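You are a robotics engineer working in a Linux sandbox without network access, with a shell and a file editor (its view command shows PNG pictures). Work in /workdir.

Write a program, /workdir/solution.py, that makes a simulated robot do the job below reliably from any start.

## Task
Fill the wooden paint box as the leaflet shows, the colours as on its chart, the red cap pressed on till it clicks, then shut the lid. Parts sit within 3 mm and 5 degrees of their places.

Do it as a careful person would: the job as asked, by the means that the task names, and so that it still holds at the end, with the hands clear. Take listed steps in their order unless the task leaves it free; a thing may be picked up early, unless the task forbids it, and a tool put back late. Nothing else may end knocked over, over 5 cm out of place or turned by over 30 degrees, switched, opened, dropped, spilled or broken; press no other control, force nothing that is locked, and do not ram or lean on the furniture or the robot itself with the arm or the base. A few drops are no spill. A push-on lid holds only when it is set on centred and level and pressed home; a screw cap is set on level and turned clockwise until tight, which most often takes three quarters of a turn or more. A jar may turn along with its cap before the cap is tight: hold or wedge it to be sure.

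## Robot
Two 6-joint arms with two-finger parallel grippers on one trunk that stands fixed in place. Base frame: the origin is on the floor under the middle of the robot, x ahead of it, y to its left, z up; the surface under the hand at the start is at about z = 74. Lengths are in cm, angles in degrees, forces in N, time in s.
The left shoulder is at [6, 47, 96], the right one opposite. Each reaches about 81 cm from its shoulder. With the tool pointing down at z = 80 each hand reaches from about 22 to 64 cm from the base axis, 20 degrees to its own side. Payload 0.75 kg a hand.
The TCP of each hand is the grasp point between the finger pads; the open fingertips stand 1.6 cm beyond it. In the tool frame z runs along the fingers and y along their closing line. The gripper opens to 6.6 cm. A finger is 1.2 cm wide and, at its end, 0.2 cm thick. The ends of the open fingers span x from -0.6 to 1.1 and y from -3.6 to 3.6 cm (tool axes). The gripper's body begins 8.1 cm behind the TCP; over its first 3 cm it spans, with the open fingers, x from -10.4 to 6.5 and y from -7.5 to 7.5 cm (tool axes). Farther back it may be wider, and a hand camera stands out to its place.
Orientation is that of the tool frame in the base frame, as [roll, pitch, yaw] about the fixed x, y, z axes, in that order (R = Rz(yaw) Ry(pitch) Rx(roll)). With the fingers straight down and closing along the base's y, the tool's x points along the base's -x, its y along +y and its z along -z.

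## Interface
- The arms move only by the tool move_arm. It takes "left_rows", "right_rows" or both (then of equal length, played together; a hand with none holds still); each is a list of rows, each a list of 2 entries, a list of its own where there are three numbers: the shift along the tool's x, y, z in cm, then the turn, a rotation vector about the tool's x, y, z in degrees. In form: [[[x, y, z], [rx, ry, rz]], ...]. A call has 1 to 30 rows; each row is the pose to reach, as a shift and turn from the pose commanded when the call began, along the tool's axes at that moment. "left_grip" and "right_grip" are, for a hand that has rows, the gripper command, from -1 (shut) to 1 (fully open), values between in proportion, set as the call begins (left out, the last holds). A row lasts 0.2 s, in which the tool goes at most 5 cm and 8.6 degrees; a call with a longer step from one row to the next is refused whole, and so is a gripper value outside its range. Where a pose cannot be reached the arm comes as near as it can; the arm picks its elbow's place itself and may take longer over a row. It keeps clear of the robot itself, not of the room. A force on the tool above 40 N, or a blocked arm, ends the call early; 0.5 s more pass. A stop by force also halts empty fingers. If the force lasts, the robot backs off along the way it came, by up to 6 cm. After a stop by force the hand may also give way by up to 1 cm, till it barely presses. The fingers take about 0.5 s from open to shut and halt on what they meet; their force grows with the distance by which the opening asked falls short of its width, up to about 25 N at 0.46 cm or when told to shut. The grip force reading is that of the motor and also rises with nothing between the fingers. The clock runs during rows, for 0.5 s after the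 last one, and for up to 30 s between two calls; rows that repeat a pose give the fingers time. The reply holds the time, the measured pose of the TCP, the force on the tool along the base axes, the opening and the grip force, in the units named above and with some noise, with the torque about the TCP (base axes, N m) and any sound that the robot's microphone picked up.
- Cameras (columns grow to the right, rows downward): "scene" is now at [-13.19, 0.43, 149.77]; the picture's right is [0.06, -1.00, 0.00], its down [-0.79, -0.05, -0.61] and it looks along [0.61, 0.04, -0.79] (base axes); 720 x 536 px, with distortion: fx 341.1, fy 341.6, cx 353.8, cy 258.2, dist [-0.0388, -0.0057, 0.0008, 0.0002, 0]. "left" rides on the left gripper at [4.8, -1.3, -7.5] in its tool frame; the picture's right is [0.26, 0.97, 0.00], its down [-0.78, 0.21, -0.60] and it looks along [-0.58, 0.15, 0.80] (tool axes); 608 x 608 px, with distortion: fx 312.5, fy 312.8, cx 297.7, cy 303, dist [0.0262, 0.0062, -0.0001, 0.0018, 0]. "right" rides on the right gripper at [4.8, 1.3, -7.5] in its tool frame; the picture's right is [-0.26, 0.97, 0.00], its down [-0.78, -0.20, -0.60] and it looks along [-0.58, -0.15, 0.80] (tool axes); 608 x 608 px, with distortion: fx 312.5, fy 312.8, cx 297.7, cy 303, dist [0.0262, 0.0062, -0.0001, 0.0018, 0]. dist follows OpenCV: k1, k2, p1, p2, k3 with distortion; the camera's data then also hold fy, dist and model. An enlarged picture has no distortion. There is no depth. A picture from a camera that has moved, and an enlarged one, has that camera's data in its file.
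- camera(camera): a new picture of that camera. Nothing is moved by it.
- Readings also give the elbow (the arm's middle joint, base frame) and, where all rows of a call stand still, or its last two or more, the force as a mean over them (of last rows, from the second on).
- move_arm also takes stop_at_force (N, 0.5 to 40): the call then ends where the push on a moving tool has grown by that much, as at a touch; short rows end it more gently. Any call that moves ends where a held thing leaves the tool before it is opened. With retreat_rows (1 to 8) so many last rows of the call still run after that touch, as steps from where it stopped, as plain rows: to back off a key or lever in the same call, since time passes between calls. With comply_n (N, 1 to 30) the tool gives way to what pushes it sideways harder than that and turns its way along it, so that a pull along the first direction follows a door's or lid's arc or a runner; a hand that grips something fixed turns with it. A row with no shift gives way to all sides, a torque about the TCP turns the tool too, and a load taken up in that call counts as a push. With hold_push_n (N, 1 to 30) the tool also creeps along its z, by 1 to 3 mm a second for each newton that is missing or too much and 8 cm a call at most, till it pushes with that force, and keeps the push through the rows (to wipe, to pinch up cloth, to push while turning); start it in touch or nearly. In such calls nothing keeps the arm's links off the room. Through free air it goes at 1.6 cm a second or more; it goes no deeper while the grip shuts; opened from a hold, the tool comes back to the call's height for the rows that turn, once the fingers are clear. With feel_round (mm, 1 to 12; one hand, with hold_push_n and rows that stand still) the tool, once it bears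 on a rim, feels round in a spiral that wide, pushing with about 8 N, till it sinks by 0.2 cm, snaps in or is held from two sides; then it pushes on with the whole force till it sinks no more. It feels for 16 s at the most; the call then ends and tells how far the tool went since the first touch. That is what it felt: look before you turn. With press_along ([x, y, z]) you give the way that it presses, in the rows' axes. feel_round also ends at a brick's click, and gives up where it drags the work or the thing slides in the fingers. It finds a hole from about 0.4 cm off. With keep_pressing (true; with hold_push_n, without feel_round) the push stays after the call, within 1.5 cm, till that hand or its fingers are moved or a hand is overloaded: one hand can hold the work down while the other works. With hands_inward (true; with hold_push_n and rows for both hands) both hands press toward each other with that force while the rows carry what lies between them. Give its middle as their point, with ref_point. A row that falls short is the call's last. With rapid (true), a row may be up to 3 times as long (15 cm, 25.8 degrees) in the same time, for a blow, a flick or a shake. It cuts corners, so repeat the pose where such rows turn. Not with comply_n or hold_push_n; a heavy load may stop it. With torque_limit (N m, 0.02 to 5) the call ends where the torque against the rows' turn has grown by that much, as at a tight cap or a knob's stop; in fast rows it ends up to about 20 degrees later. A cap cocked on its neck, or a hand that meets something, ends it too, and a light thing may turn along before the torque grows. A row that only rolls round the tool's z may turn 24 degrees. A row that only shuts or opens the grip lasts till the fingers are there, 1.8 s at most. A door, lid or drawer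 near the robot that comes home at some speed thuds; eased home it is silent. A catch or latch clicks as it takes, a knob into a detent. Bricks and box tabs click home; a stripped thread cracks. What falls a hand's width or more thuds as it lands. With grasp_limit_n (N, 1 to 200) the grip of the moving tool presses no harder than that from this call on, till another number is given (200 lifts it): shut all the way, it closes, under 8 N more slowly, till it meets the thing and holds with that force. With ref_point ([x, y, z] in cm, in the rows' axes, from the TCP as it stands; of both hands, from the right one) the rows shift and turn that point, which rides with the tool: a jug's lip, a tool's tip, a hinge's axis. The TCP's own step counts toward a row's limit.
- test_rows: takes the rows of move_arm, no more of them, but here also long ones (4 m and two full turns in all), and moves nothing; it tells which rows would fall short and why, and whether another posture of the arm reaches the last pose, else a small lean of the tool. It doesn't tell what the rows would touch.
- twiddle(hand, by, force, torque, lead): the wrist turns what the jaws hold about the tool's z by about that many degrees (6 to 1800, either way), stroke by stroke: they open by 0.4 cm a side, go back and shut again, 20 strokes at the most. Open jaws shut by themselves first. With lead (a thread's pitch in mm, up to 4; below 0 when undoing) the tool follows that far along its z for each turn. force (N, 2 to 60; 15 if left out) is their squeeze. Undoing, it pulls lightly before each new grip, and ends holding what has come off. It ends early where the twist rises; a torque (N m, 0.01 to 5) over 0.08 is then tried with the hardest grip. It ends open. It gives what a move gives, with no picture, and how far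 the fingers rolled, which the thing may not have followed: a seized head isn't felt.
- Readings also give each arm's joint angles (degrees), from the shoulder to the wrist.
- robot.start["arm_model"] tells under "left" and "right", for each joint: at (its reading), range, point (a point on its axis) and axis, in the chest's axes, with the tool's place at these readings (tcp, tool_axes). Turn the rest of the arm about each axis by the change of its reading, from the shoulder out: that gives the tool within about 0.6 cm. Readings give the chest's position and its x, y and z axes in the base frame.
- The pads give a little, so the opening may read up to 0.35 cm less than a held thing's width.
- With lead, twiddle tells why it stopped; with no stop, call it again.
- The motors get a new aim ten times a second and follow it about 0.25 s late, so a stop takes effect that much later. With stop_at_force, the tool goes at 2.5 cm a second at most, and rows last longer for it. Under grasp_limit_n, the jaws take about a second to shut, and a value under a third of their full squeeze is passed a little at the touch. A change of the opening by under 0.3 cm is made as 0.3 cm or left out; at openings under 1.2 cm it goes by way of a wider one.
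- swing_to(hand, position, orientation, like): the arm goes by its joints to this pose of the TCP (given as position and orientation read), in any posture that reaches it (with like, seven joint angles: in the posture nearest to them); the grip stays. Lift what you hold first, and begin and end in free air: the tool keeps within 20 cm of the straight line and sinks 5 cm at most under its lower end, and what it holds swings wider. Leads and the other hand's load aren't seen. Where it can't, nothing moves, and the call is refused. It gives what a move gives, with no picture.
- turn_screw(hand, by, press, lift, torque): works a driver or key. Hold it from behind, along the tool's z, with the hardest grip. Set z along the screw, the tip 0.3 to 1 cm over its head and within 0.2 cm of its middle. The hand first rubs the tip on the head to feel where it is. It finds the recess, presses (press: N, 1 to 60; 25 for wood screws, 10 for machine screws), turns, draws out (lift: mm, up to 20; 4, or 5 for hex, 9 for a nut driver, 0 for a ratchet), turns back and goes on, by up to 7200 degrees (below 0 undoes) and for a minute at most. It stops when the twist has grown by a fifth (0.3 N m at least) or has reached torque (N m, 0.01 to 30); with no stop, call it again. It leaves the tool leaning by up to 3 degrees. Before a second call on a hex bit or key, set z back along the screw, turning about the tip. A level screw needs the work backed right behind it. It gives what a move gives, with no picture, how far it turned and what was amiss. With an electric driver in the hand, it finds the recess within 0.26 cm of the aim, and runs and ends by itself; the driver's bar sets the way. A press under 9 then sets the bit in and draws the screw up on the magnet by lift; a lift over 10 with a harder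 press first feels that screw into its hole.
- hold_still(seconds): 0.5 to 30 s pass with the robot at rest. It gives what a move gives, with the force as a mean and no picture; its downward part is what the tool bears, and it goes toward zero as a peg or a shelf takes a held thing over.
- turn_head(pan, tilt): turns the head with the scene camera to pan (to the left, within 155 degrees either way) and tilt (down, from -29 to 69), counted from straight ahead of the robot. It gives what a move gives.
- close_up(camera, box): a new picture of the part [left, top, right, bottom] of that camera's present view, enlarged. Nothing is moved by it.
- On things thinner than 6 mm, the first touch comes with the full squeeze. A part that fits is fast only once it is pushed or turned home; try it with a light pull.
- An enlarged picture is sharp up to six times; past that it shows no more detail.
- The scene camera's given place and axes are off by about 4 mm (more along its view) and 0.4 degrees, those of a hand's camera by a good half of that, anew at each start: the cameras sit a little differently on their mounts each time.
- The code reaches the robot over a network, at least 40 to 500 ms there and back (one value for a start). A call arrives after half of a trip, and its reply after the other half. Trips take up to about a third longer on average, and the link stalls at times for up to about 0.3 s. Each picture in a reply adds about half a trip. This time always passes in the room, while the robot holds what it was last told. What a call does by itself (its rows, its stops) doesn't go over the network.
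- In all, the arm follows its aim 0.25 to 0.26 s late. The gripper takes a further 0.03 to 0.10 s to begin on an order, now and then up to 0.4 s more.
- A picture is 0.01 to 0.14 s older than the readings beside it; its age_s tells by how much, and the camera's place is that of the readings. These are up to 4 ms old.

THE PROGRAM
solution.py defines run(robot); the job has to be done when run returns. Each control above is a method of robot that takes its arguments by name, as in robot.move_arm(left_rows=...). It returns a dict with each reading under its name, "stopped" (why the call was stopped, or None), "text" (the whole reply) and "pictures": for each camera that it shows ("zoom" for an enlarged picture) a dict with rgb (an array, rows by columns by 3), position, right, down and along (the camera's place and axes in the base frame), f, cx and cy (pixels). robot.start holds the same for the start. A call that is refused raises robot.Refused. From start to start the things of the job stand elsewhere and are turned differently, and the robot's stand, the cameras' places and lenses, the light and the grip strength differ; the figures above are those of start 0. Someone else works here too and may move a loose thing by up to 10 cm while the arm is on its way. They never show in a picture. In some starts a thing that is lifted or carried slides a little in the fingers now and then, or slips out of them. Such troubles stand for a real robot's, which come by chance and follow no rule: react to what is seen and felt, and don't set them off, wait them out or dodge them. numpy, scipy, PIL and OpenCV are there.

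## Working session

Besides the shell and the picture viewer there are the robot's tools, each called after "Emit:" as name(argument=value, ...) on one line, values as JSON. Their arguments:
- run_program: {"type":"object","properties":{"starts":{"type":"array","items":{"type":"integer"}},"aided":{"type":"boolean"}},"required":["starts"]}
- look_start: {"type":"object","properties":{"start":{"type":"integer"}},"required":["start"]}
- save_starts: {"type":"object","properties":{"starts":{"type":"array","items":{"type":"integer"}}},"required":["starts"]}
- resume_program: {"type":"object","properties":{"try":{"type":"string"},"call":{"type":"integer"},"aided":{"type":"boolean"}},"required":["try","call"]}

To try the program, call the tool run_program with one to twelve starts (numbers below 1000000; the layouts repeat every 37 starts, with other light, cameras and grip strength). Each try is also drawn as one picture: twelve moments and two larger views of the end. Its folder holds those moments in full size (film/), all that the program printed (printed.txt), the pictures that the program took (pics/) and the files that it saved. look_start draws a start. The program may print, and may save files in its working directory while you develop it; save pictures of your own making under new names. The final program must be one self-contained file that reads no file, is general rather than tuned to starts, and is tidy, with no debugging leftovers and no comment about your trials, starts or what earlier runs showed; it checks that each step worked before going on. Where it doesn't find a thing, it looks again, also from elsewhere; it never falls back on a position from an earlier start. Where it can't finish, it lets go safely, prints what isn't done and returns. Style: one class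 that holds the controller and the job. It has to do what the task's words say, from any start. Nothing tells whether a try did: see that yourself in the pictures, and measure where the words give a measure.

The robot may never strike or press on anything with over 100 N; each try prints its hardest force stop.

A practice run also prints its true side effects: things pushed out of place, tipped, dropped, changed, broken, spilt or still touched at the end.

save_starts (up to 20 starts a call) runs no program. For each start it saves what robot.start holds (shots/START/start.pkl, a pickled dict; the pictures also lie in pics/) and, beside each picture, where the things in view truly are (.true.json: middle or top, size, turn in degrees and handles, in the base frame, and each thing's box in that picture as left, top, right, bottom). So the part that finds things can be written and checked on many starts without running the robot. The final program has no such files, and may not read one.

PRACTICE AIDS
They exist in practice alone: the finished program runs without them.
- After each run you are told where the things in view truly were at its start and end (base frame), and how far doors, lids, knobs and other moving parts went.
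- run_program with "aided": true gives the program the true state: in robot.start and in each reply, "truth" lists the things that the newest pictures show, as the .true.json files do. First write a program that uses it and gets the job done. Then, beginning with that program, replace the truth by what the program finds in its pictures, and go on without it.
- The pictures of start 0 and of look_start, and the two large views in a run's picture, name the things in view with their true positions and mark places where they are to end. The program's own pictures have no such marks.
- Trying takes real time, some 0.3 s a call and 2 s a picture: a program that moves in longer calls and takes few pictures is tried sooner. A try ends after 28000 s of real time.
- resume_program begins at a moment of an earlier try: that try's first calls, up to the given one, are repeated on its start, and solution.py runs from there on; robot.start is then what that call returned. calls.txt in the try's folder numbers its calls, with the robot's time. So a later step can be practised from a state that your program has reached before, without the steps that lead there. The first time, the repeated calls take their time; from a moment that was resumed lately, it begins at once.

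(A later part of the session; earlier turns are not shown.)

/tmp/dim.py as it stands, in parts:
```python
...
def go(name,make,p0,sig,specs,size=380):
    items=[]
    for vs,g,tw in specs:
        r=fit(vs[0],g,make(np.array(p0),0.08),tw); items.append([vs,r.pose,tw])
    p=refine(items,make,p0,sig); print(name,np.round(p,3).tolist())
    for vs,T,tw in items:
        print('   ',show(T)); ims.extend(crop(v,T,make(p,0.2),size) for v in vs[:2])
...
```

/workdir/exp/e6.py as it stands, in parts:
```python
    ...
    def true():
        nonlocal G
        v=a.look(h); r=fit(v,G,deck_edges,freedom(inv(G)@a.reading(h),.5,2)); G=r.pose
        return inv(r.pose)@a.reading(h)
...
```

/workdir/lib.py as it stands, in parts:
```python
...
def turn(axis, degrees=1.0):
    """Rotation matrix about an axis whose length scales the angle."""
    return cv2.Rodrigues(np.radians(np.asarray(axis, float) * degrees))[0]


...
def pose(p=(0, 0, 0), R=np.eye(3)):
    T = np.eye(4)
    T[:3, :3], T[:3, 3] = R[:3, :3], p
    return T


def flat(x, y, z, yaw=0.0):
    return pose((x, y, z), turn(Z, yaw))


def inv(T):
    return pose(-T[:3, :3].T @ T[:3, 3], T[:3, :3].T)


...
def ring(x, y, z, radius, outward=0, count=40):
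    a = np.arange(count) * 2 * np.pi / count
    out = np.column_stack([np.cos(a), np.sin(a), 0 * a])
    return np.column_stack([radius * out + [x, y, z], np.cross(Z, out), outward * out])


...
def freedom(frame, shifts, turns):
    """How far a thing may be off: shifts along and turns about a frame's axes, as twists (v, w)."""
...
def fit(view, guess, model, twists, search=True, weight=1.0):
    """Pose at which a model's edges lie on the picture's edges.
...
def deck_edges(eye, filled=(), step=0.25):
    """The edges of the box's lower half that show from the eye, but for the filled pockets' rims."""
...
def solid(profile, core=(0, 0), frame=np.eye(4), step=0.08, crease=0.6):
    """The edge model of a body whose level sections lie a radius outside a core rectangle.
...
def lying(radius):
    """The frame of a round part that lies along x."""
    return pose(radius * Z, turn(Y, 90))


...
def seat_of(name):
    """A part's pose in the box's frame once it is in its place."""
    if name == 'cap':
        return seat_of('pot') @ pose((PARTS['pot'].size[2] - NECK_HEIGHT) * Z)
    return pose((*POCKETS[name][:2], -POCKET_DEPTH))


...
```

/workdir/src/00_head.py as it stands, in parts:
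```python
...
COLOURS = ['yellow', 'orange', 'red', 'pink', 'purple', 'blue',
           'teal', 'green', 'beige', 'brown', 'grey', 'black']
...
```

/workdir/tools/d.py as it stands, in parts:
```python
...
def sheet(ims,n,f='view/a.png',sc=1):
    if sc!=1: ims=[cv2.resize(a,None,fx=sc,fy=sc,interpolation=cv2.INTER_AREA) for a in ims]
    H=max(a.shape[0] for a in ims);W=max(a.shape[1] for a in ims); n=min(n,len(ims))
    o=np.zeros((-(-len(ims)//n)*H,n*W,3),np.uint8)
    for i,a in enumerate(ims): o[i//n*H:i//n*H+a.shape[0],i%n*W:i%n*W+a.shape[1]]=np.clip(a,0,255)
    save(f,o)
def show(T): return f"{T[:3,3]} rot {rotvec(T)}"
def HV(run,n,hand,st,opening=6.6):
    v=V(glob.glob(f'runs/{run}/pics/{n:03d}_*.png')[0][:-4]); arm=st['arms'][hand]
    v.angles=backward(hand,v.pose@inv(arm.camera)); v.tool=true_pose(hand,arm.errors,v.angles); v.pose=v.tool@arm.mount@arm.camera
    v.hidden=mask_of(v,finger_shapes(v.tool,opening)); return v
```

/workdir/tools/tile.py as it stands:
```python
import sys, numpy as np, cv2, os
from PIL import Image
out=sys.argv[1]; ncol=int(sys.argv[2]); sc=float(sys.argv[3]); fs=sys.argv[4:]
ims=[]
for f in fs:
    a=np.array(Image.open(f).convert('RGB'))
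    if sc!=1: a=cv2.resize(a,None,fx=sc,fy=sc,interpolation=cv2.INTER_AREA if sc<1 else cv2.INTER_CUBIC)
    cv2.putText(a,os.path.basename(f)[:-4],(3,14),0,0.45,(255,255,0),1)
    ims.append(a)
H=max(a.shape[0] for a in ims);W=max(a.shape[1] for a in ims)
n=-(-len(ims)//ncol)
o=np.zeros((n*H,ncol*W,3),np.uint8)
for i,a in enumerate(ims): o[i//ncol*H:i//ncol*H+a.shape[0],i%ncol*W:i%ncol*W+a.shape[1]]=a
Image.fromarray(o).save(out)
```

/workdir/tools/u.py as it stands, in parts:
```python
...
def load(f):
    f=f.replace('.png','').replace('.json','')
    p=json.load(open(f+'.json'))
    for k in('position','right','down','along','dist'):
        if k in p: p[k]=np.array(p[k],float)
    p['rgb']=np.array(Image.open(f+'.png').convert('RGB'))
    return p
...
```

View /workdir/runs/021_start8/film.png

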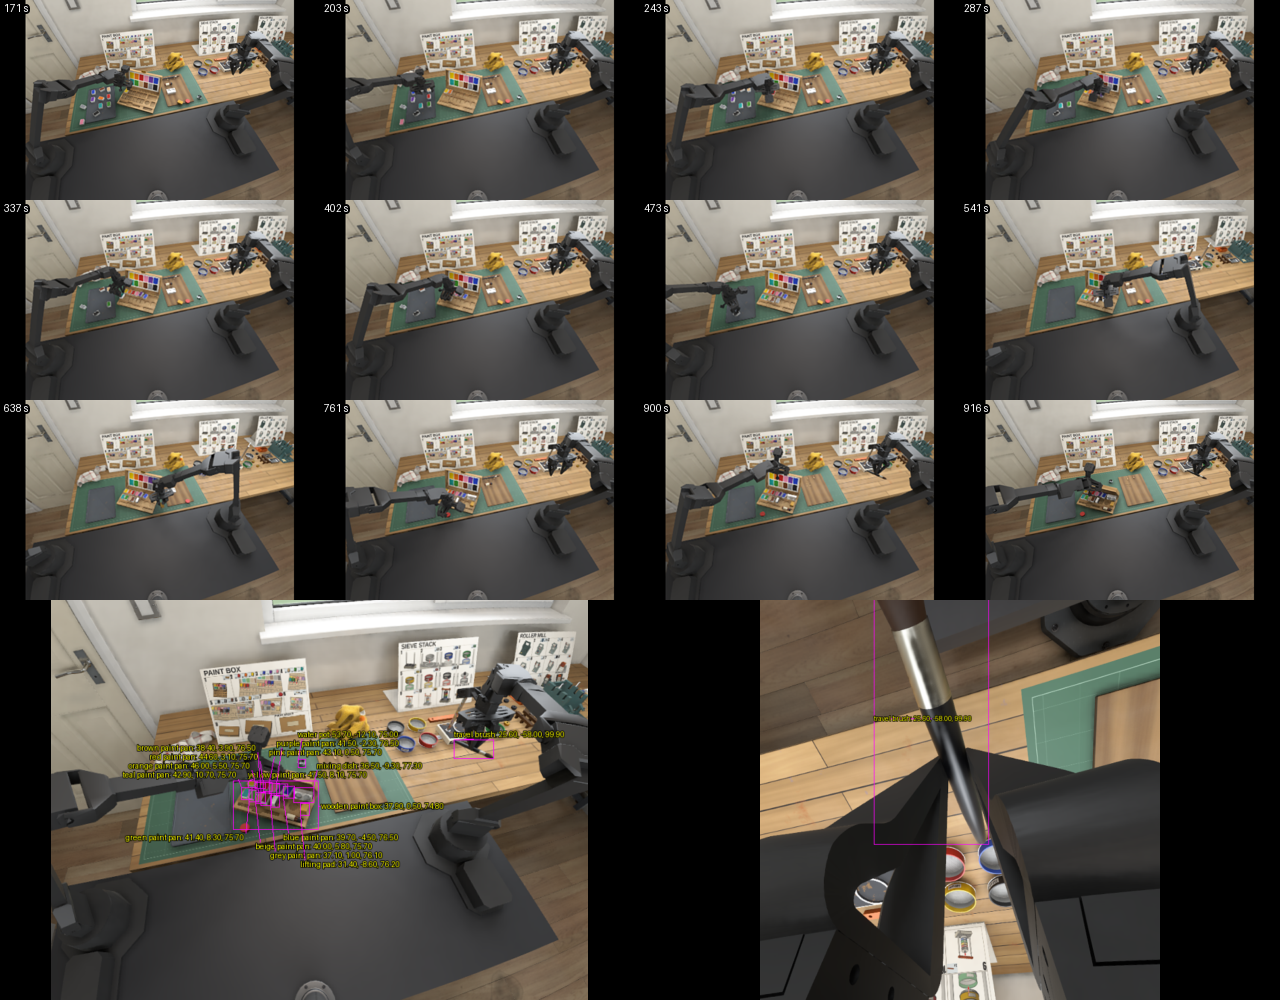

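```bash
cd /workdir; cut -c1-170 runs/021_start8/log.txt | sed -n 61,200p | grep -v -E "^(left|right|chest|head|clock)" | head -40; grep -E "^left_(pos|cont|width|finger)" runs/021_start8/log.txt; cd runs/021_start8; python3 ../../tools/tile.py /workdir/view/a.png 3 0.8 n0285_box_box.jpg n0325_box_box.jpg n0348_box_box.jpg n0362_box_box.jpg n0373_box_box.jpg n0417_box_box.jpg
```

```text
 833.9 #429 ERR vial no hold was found for the vial
 833.9 #431 FAILED the vial could not be put in
 833.9 #431 PLAN brush right az 0 lean 15 cost 2.3 stage None
 847.1 #433 sight brush [-0.32 -0.37  0.46] [-0.  -0.   0.6] met 0.81 n 166
 848.2 #435 sight brush [ 0.   -0.    0.01] [-0.  -0.1  0. ] met 0.80 n 163
 852.7 #440 grip brush [-0.02 -0.14 -0.  ] [ 0.4 -0.   0.2]
 864.7 #445 load brush [ 0.13 -0.01 -0.08] [-0.  -1.9 -0.5] met 0.71 n 103
 864.7 #445 box box [-0.21  0.2  -0.23] [ 0.  -0.4 -0.7] met 0.42 n 311
 864.7 #445 ERR brush the box is not where it was
 866.7 #446 FAILED the right arm has no free way
 891.6 #448 [38.49  0.39 75.7 ] [  -0.    -0.  -120.4]
 907.1 #457 3.17
 911.1 #459 clock: 911.1
 912.7 #462 , 126.4]
 915.4 #464  -17.4, 0.0, 118.3, -5.2, 88.8, -23.4]
left_position: [37.56, 0.25, 92.26]
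left_contact_force: [6.8, -10.3, -1.8]
left_width: 3.19
left_finger_force: 8.4
```

View /workdir/view/a.png

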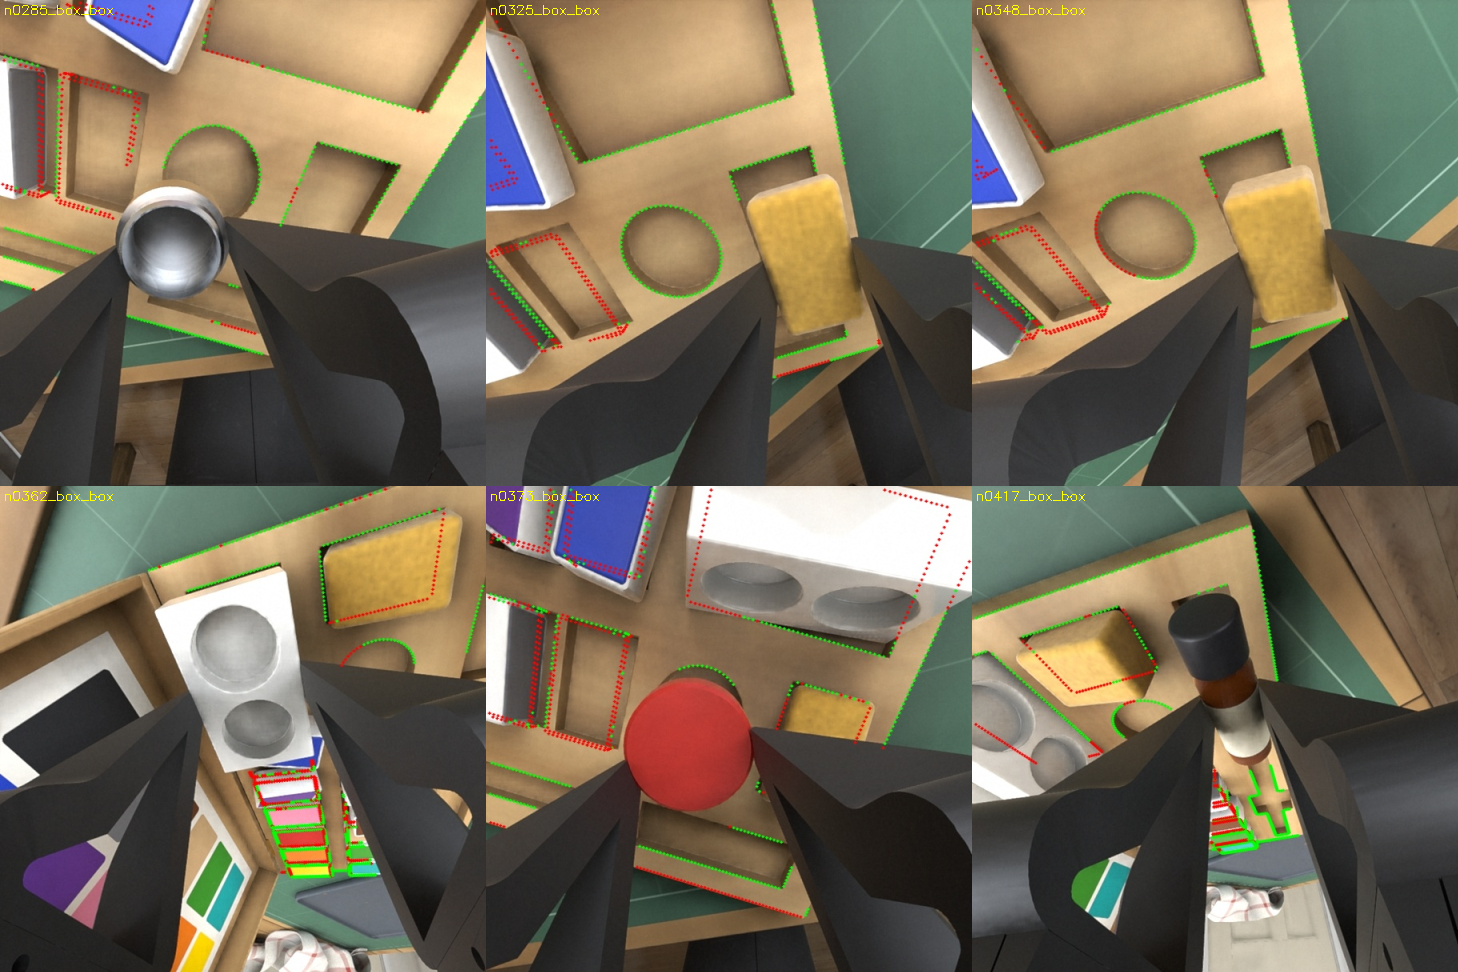

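```bash
cd /workdir/runs/021_start8; ls pics | grep png | head -8; ls film; diff <(head -343 calls.txt) <(head -343 ../020_start8/calls.txt) | head -20; sed -n 340,348p calls.txt; f=($(ls pics/*.png | head -6)); python3 ../../tools/tile.py /workdir/view/a.png 3 0.7 ${f[@]}
```

```text
388_zoom.png
389_scene.png
390_left.png
391_right.png
394_zoom.png
396_zoom.png
405_zoom.png
410_zoom.png
00_171s.png
01_203s.png
02_243s.png
03_287s.png
04_337s.png
05_402s.png
06_473s.png
07_541s.png
08_638s.png
09_761s.png
10_900s.png
11_916s.png
176,181c176,181
< 176 278.7 s move_arm
< 177 280.5 s move_arm
< 178 280.5 s close_up
< 179 281.8 s move_arm
< 180 282.5 s move_arm
< 181 286.9 s move_arm
---
> 176 278.6 s move_arm
> 177 280.4 s move_arm
> 178 280.4 s close_up
> 179 281.7 s move_arm
> 180 282.4 s move_arm
> 181 286.8 s move_arm
187,193c187,193
< 187 298.9 s move_arm
< 188 301.3 s move_arm
< 189 301.3 s close_up
< 190 302.6 s move_arm
< 191 302.6 s close_up
340 511.0 s move_arm
341 512.3 s move_arm
342 513.3 s move_arm
343 513.3 s close_up
344 513.4 s camera
345 513.5 s camera
346 513.6 s camera
347 520.9 s move_arm
348 523.7 s move_arm
```

View /workdir/view/a.png

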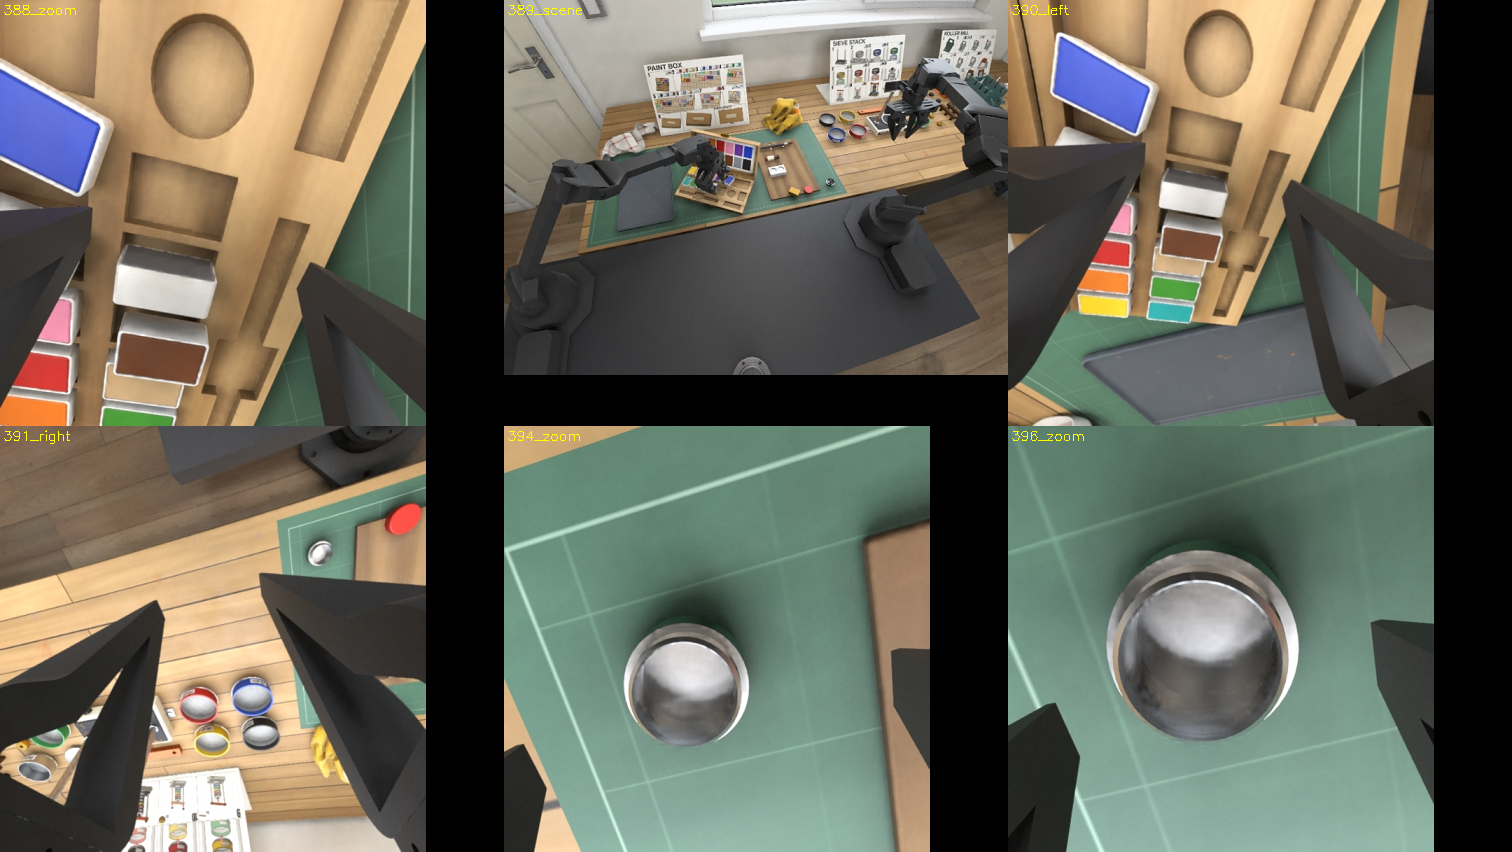

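```bash
cd /workdir/runs/021_start8; f=($(ls pics/*.png | tail -8)); echo ${f[@]}; python3 ../../tools/tile.py /workdir/view/a.png 4 0.62 ${f[@]}; tail -22 log.txt | cut -c1-200 | grep -v "^right"
```

```text
pics/580_left.png pics/585_left.png pics/588_left.png pics/590_left.png pics/591_scene.png pics/593_left.png pics/595_left.png pics/596_scene.png
left joints allow a turn about the tool's z of: [230.0, -110.0]
chest position: [0.0, 0.0, 95.99]
chest axes: [[1.0, 0.0, 0.0], [0.0, 1.0, 0.0], [0.0, 0.0, 1.0]]
head pan, tilt: [-13.4, 54.3]
 912.7 #462 , 126.4]
left joints allow a turn about the tool's z of: [230.0, -110.0]
chest position: [0.0, 0.0, 95.99]
chest axes: [[1.0, 0.0, 0.0], [0.0, 1.0, 0.0], [0.0, 0.0, 1.0]]
head pan, tilt: [-13.4, 54.3]
 915.4 #464  -17.4, 0.0, 118.3, -5.2, 88.8, -23.4]
chest position: [0.0, 0.0, 95.99]
chest axes: [[1.0, 0.0, 0.0], [0.0, 1.0, 0.0], [0.0, 0.0, 1.0]]
head pan, tilt: [-13.4, 54.3]
```

View /workdir/view/a.png

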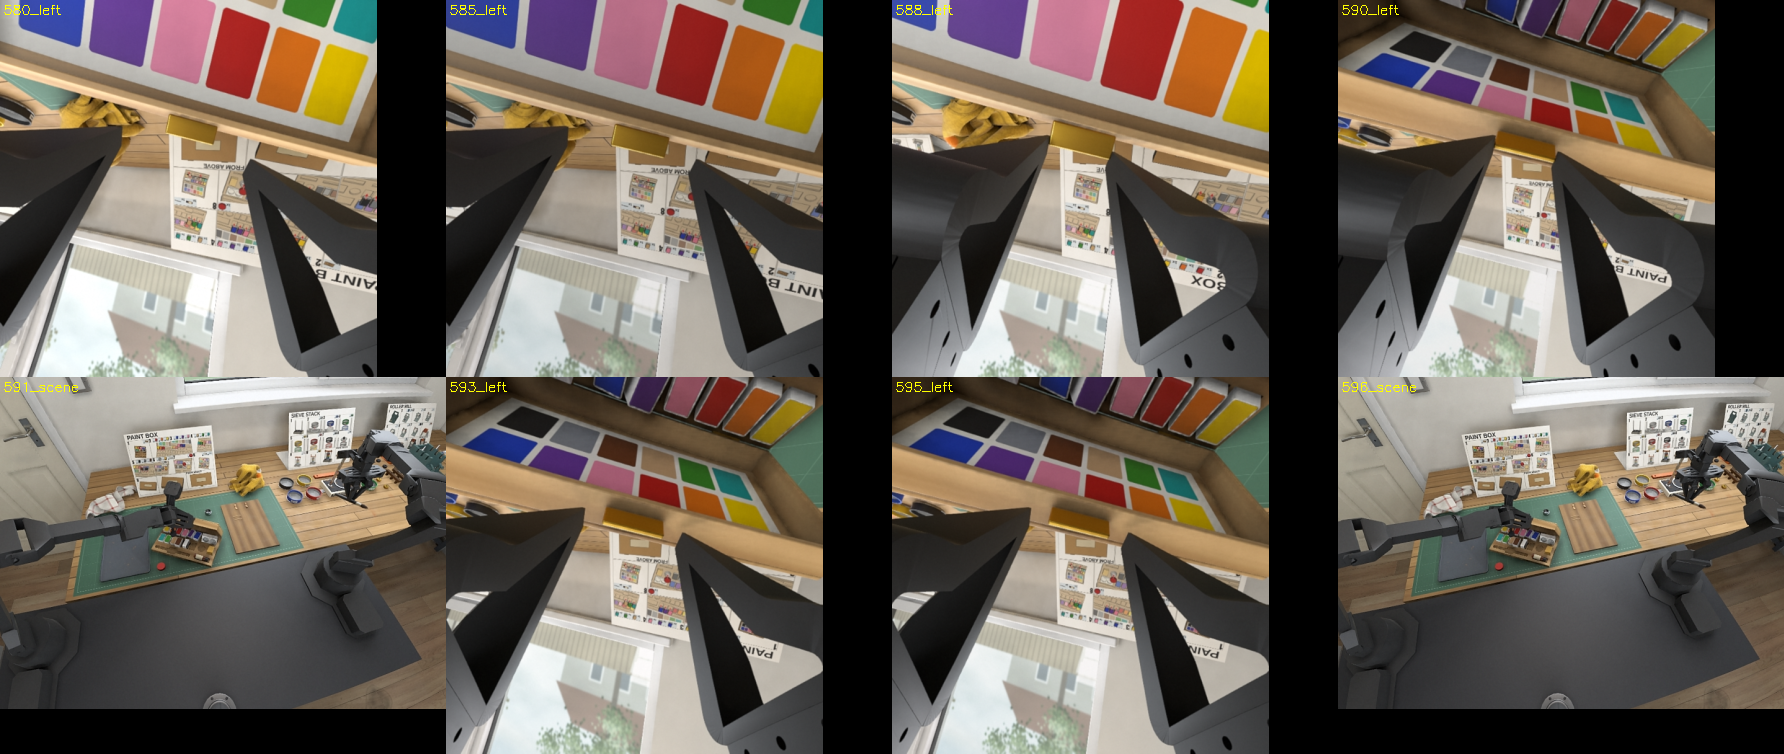

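```bash
cd /workdir/runs/021_start8; python3 ../../tools/tile.py /workdir/view/a.png 4 0.7 n0319_sight_pad.jpg n0325_load_pad.jpg n0354_sight_dish.jpg n0373_load_cap.jpg n0411_sight_vial.jpg n0417_load_vial.jpg n0425_box_box.jpg n0445_load_brush.jpg
```

```text
(no output)
```

View /workdir/view/a.png

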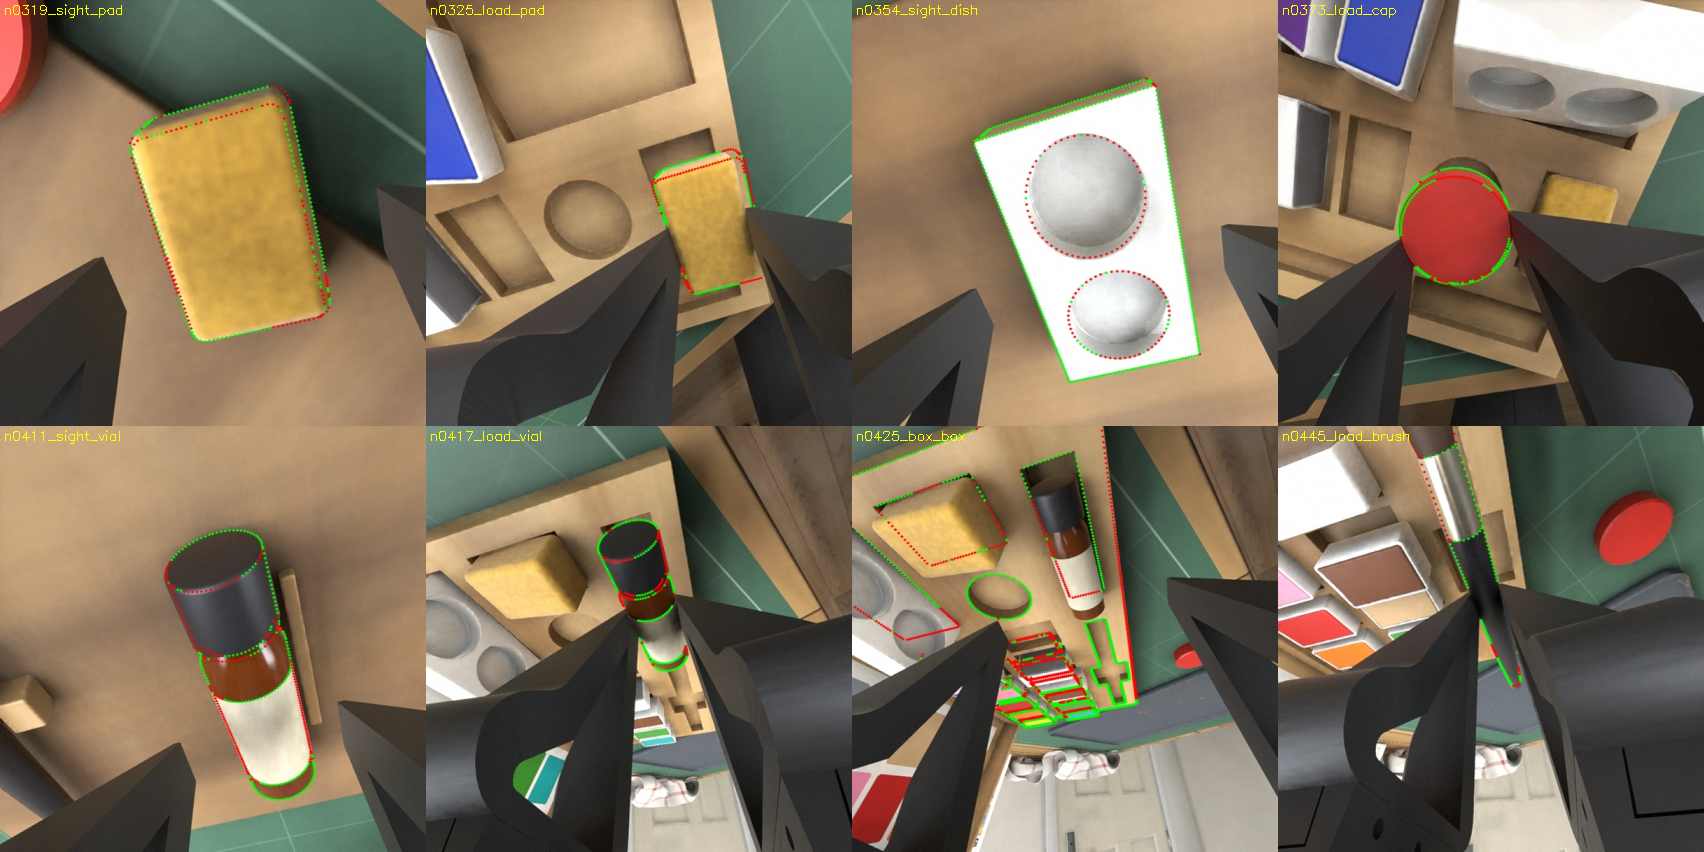

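```bash
cd /workdir; python3 - <<'E'
import json,glob
seen={}
for f in glob.glob('**/*.true.json',recursive=True):
    for t in json.load(open(f))['things']:
        if 'pan' in t['name']: continue
        k=(t['name'],tuple(t.get('size',())))
        seen.setdefault(k,[]).append((f,t))
for k,v in seen.items(): print(k,len(v),{a:b for a,b in v[0][1].items() if a not in('name','size','box')})
E
ls runs/021_start8/pics | grep png | awk -F_ '$1>394 && $1<582' | tr '\n' ' ' | sed 's/_zoom.png//g'; grep -n close_up runs/021_start8/calls.txt | awk '$1+0>346{printf "%s ", $2}'; ls runs/021_start8/*.pkl
```

```text
('wooden paint box', (27.0, 15.0, 1.7)) 111 {'centre': [49.5, 9.4, 74.8], 'yaw': -18.0, 'tilt': 0, 'foot_top_z': [74.0, 75.7]}
('mixing dish', (6.6, 3.8, 1.7)) 111 {'centre': [38.9, -19.4, 75.6], 'yaw': 65.0, 'tilt': 0, 'foot_top_z': [74.8, 76.5]}
('lifting pad', (2.6, 3.8, 1.9)) 111 {'centre': [51.4, -25.5, 75.7], 'yaw': -91.0, 'tilt': 0, 'foot_top_z': [74.8, 76.7]}
('water pot', (3.2, 3.2, 2.0)) 111 {'centre': [46.9, -18.0, 75.8], 'yaw': 159.0, 'tilt': 0, 'foot_top_z': [74.8, 76.8]}
('travel brush', (1.2, 1.1, 15.4)) 3 {'centre': [60.0, -19.1, 75.8], 'yaw': 172.0, 'tilt': 90, 'foot_top_z': [75.1, 76.5]}
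396 405 410 418 419 420 421 422 423 424 425 426 427 428 429 430 431 432 433 434 435 436 437 439 441 447 451 459 460 462 464 472 477 479 487 491 493 499 501 509 510 513 515 523 526 533 534 537 539 545 553 556 557 558 559 562 564 574 577 580_left.png 523.8 525.1 538.9 561.4 572.7 575.5 575.9 578.5 578.6 578.8 578.9 579.0 579.1 579.2 579.3 580.4 582.8 582.9 583.0 583.1 583.2 583.3 583.4 583.5 588.8 590.0 600.7 605.7 620.5 623.2 628.9 630.6 643.5 675.4 676.9 689.9 721.3 722.9 733.6 736.6 751.4 754.0 761.4 762.6 776.6 785.1 796.2 798.9 804.6 806.2 815.6 827.4 834.0 836.6 838.8 841.4 847.2 848.2 864.8 891.6 runs/021_start8/state_315_pot.pkl
runs/021_start8/state_349_pad.pkl
runs/021_start8/state_363_dish.pkl
runs/021_start8/state_407_cap.pkl
runs/021_start8/state_431_vial.pkl
runs/021_start8/state_446_brush.pkl
runs/021_start8/state_458_tab.pkl
```

```bash
cd /workdir; cat > /tmp/p.py <<'E'
exec(open('/tmp/dim.py').read())
st=pickle.load(open('runs/021_start8/state_407_cap.pkl','rb'))
for n in (539,553,564,441):
    v=HV('021_start8',n,'right',st); ims.append(v.image)
a=ims[0][120:560,130:490]; b=ims[1][20:300,150:430]
sheet([cv2.resize(a,None,fx=2,fy=2,interpolation=cv2.INTER_CUBIC),cv2.resize(b,None,fx=3,fy=3,interpolation=cv2.INTER_CUBIC)],2)
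E
python3 /tmp/p.py
```

```text
(no output)
```

View /workdir/view/a.png

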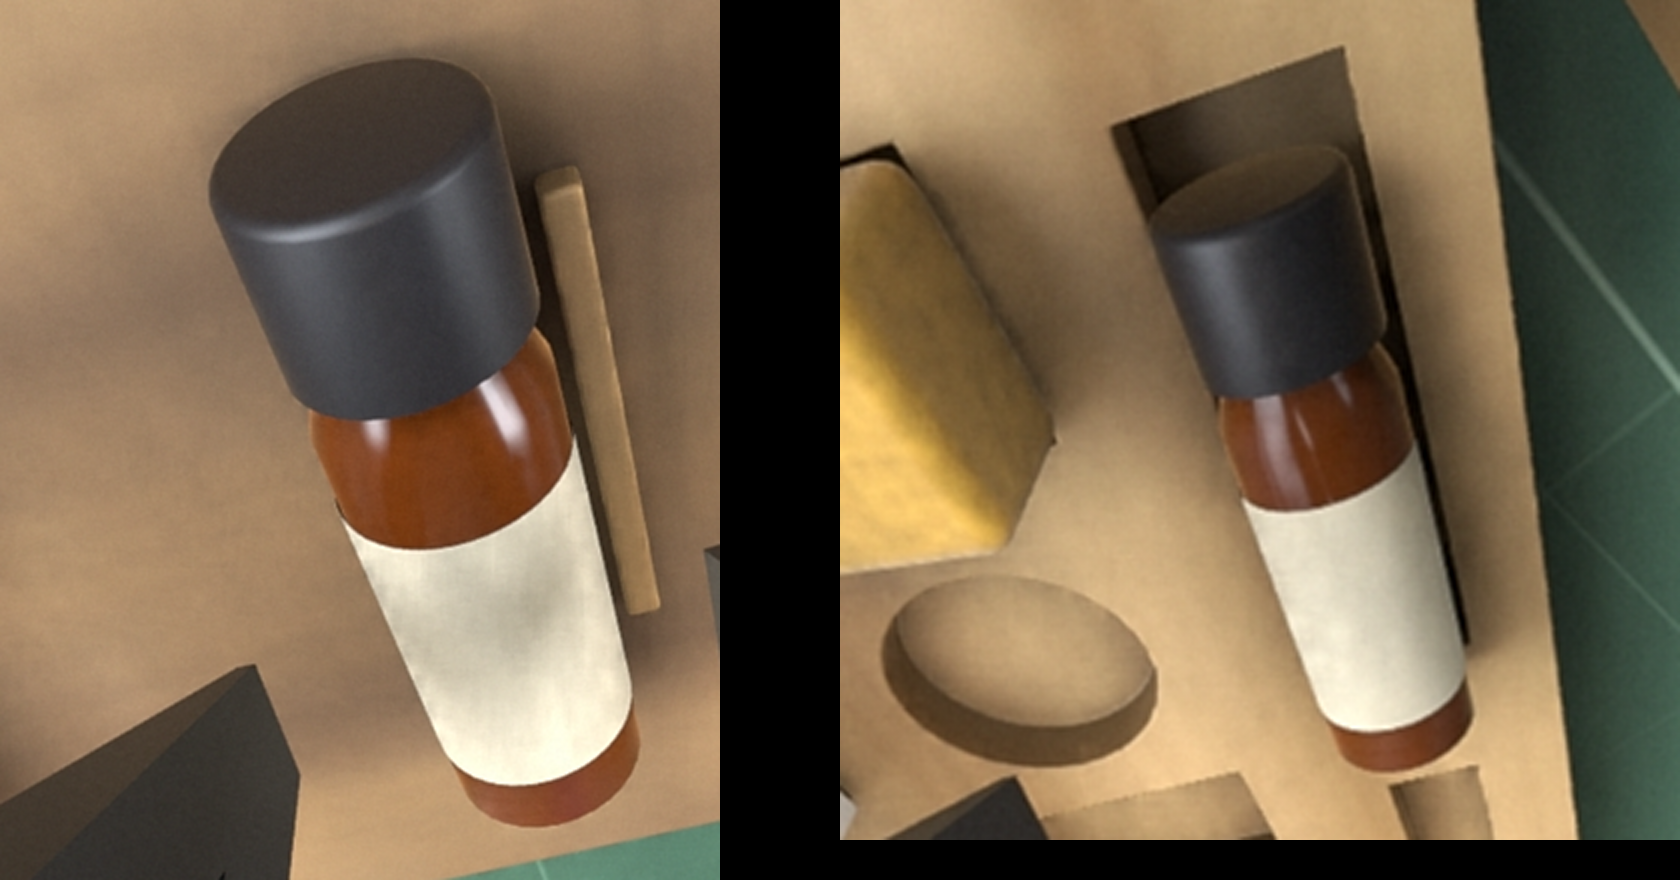

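```bash
cd /workdir; cat > /tmp/p.py <<'E'
exec(open('/tmp/dim.py').read())
st0=pickle.load(open('runs/020_start8/state_271_black.pkl','rb'))
R=lambda n,o=6.6:HV('021_start8',n,'right',st0,o)
def vial(p,step):
    r,l0,l1,sh,c0,rc,rb,rn=p
    return solid([(0,-3.1,0),(rb,-3.1,0),(r,-3.0,0),(r,l0,1),(r,l1,0),(r,sh,0),(rn,c0,-1),(rc,c0,-1),(rc,3.03,-1),(rc-0.07,3.1,-1),(0,3.1,0)],frame=lying(0.9),step=step)
p0=[0.87,-2.25,0.72,1.26,1.71,0.82,0.77,0.7]
tw=freedom(pose(.9*Z),(0.2,0.2,0.2),(0,1,2))
v=R(553); b=fit(v,st0['box'],lambda e:deck_edges(e,COLOURS+['pad','dish','vial'],0.1),freedom(np.eye(4),0.4,(0.5,0.5,1))); print(b.met,show(b.pose))
g=b.pose@seat_of('vial')@pose((-0.7,0,0.4),turn(Y,7))
r=max((fit(v,g@pose(np.random.randn(3)*.2),vial(p0,0.08),freedom(pose(.9*Z),0.3,(0,4,3))) for _ in range(10)),key=lambda r:r.met); print(r.met,show(inv(b.pose@seat_of('vial'))@r.pose))
go('vial',vial,p0,0.1,[([R(539,2.8),R(537)],fit(R(537),st0['poses']['vial'],vial(p0,.08),freedom(pose(.9*Z),.3,(0,1,3))).pose,tw),([v],r.pose,tw)],450)
def dish(p,step):
    wells=np.vstack([ring(x,0,1.7,p[1],count=int(8/step)) for x in(-p[0],p[0])]); body=solid([(0,0,1),(0.03,0,1),(0.03,1.7,1),(0,1.7,1)],(3.27,1.87),step=step)
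    return lambda eye:np.vstack([body(eye),wells])
go('dish',dish,[1.55,1.28],0.1,[([R(479,4.8),R(477)],st0['poses']['dish'],freedom(pose(.9*Z),.2,(1,1,2)))],450)
def pad(p,step):
    a,b,r,=p
    return solid([(0,0,0),(0.38*r,0.08*r,0),(.71*r,.29*r,0),(.92*r,.62*r,0),(r,r,0),(r,1.9-r,0),(.92*r,1.9-.62*r,0),(.71*r,1.9-.29*r,0),(.38*r,1.9-.08*r,0),(0,1.9,0),(-.1,1.9,0)],(a-r,b-r),step=step)
go('pad',pad,[1.3,1.9,0.3],[0.02,0.05,0.1],[([R(441,3.6),R(439)],st0['poses']['pad'],freedom(pose(.9*Z),.2,(1,1,2)))],450)
sheet(ims,4)
E
python3 /tmp/p.py
```

```text
0.8503767491926802 [38.75  0.34 75.43] rot [  -0.99    0.8  -120.27]
0.6936936936936937 [-0.01  0.01  0.87] rot [-0.06  1.04 -1.  ]
vial [0.906, -2.274, 0.776, 1.111, 1.761, 0.833, 0.755, 0.727]
    [ 48.02 -25.33  74.76] rot [ -3.88  -3.91 -90.38]
    [29.45 -4.61 75.59] rot [  -1.12    0.83 -121.32]
dish [1.546, 1.352]
    [ 40.89 -25.24  74.52] rot [-0.01 -0.07 90.17]
pad [1.269, 1.852, 0.31]
    [ 29.52 -28.52  74.84] rot [ -0.08   0.58 137.16]
```

View /workdir/view/a.png

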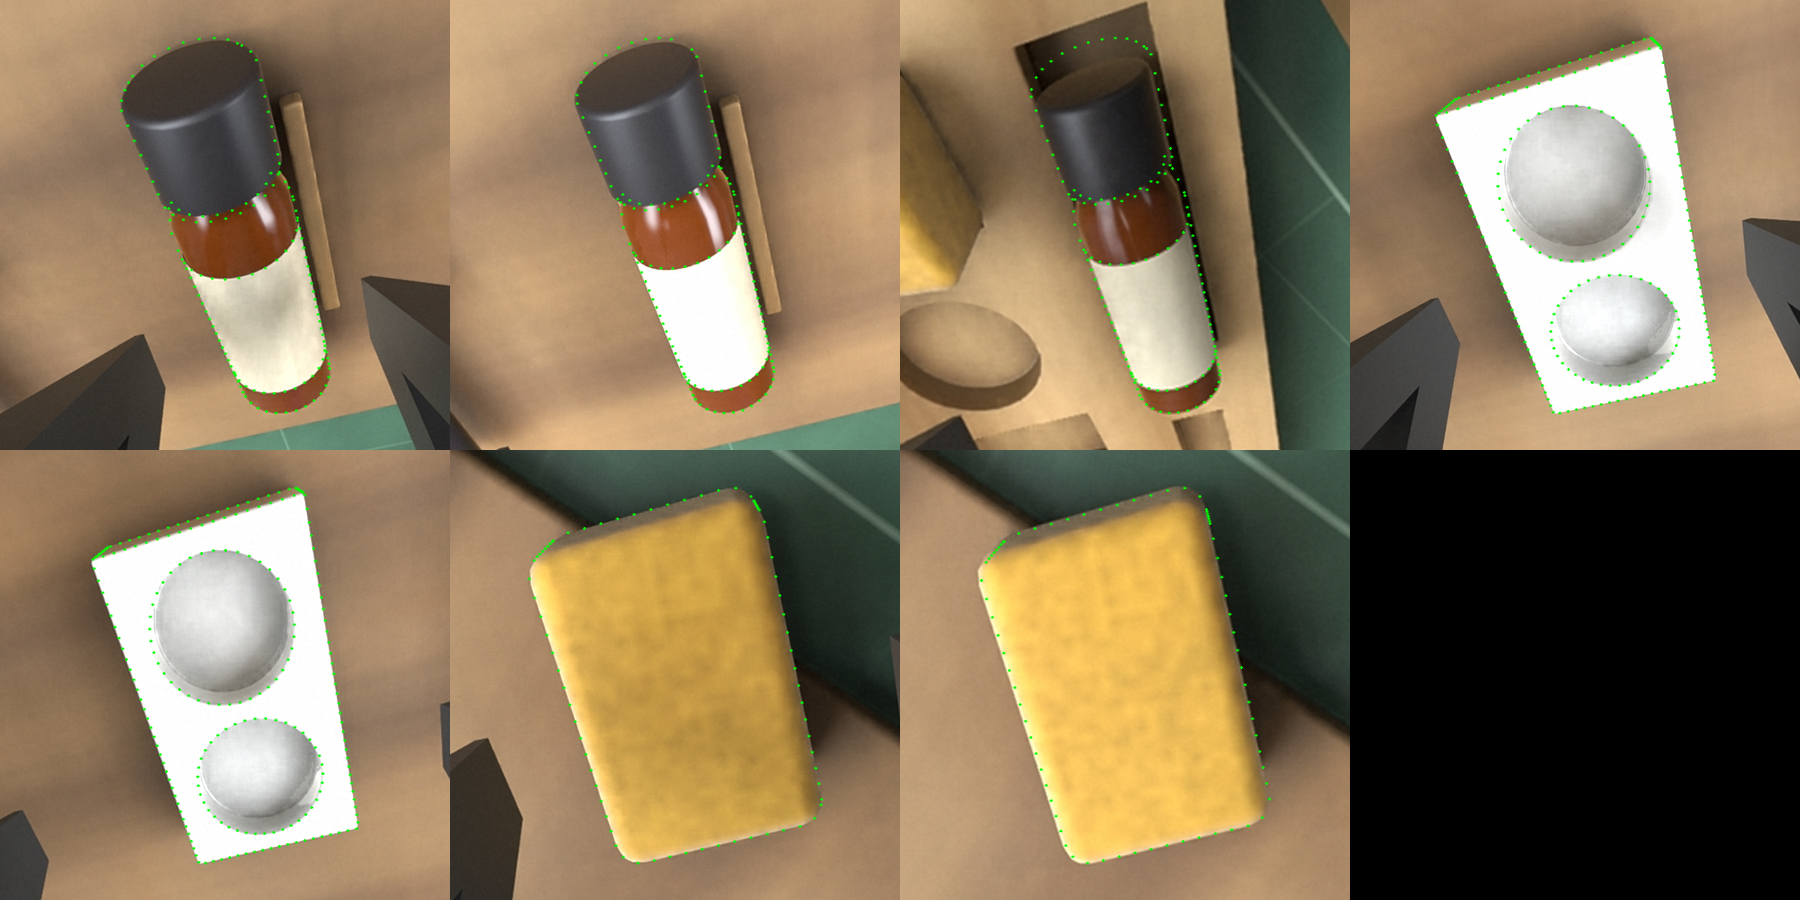

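```bash
cd /workdir; cat > /tmp/p.py <<'E'
exec(open('/tmp/dim.py').read())
st0=pickle.load(open('runs/020_start8/state_271_black.pkl','rb'))
R=lambda n,o=6.6:HV('021_start8',n,'right',st0,o)
def vial(p,step):
    r,l0,l1,sh,c0,rc,rb,rn,L,rl=p
    return solid([(0,-L,0),(rb,-L,0),(r,-L+.1,0),(r,l0,0),(rl,l0,1),(rl,l1,0),(r,l1,0),(r,sh,0),(rn,c0,-1),(rc,c0,-1),(rc,L-.07,-1),(rc-0.07,L,-1),(0,L,0)],frame=lying(0.9),step=step)
p0=[0.88,-2.25,0.72,1.15,1.71,0.82,0.77,0.7,3.1,0.9]
g=flat(48.0,-25.3,74.53,-90)
g=fit(R(537),g,vial(p0,.08),freedom(pose(.9*Z),(.3,.3,0),(0,0,3))).pose
go('vial',vial,p0,0.1,[([R(539,2.8),R(537)],g,freedom(pose(.9*Z),(0.2,0.2,0.01),(0,0.01,2)))],600)
def dish(p,step):
    wells=np.vstack([ring(0,0,0,1,count=int(8/step))*([p[1],p[2],1]*3)+[x,0,1.7,0,0,0,0,0,0] for x in(-p[0],p[0])]); body=solid([(0,0,1),(0.03,0,1),(0.03,1.7,1),(0,1.7,1)],(3.27,1.87),step=step)
    return lambda eye:np.vstack([body(eye),wells])
go('dish',dish,[1.55,1.35,1.24],0.1,[([R(479,4.8),R(477)],st0['poses']['dish'],freedom(pose(.9*Z),.2,(1,1,2)))],300)
def brush(p,step):
    r0,r1,r2,r3,x3,r4,x4,r5,x5,r6=p
    return solid([(0,-7.7,-1),(r0,-7.7,-1),(r1,-5,-1),(r2,-2,-1),(r3,x3,1),(r4,x4,-1),(r5,x5,-1),(r6,6.8,-1),(0.03,7.7,0)],frame=lying(0.575),step=step)
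p0=[.36,.52,.575,.565,2.97,.47,5,.56,5.9,.3]
st=pickle.load(open('runs/021_start8/state_446_brush.pkl','rb'))
go('brush',brush,p0,0.05,[([R(564,2.2),R(562)],st['poses']['brush'],freedom(pose(.5*Z),.1,(0,0.3,1)))],600)
sheet(ims[:2]+ims[4:],4)
E
python3 /tmp/p.py
```

```text
vial [0.882, -2.185, 0.699, 1.214, 1.722, 0.827, 0.756, 0.707, 3.091, 0.923]
    [ 48.03 -25.08  74.57] rot [ -0.02  -0.02 -90.4 ]
dish [1.544, 1.361, 1.296]
    [ 40.88 -25.24  74.52] rot [ 0.25  0.23 90.12]
brush [0.375, 0.52, 0.559, 0.582, 2.971, 0.532, 5.009, 0.502, 5.9, 0.287]
    [ 54.48 -29.23  74.97] rot [ -0.13  -0.13 -89.88]
```

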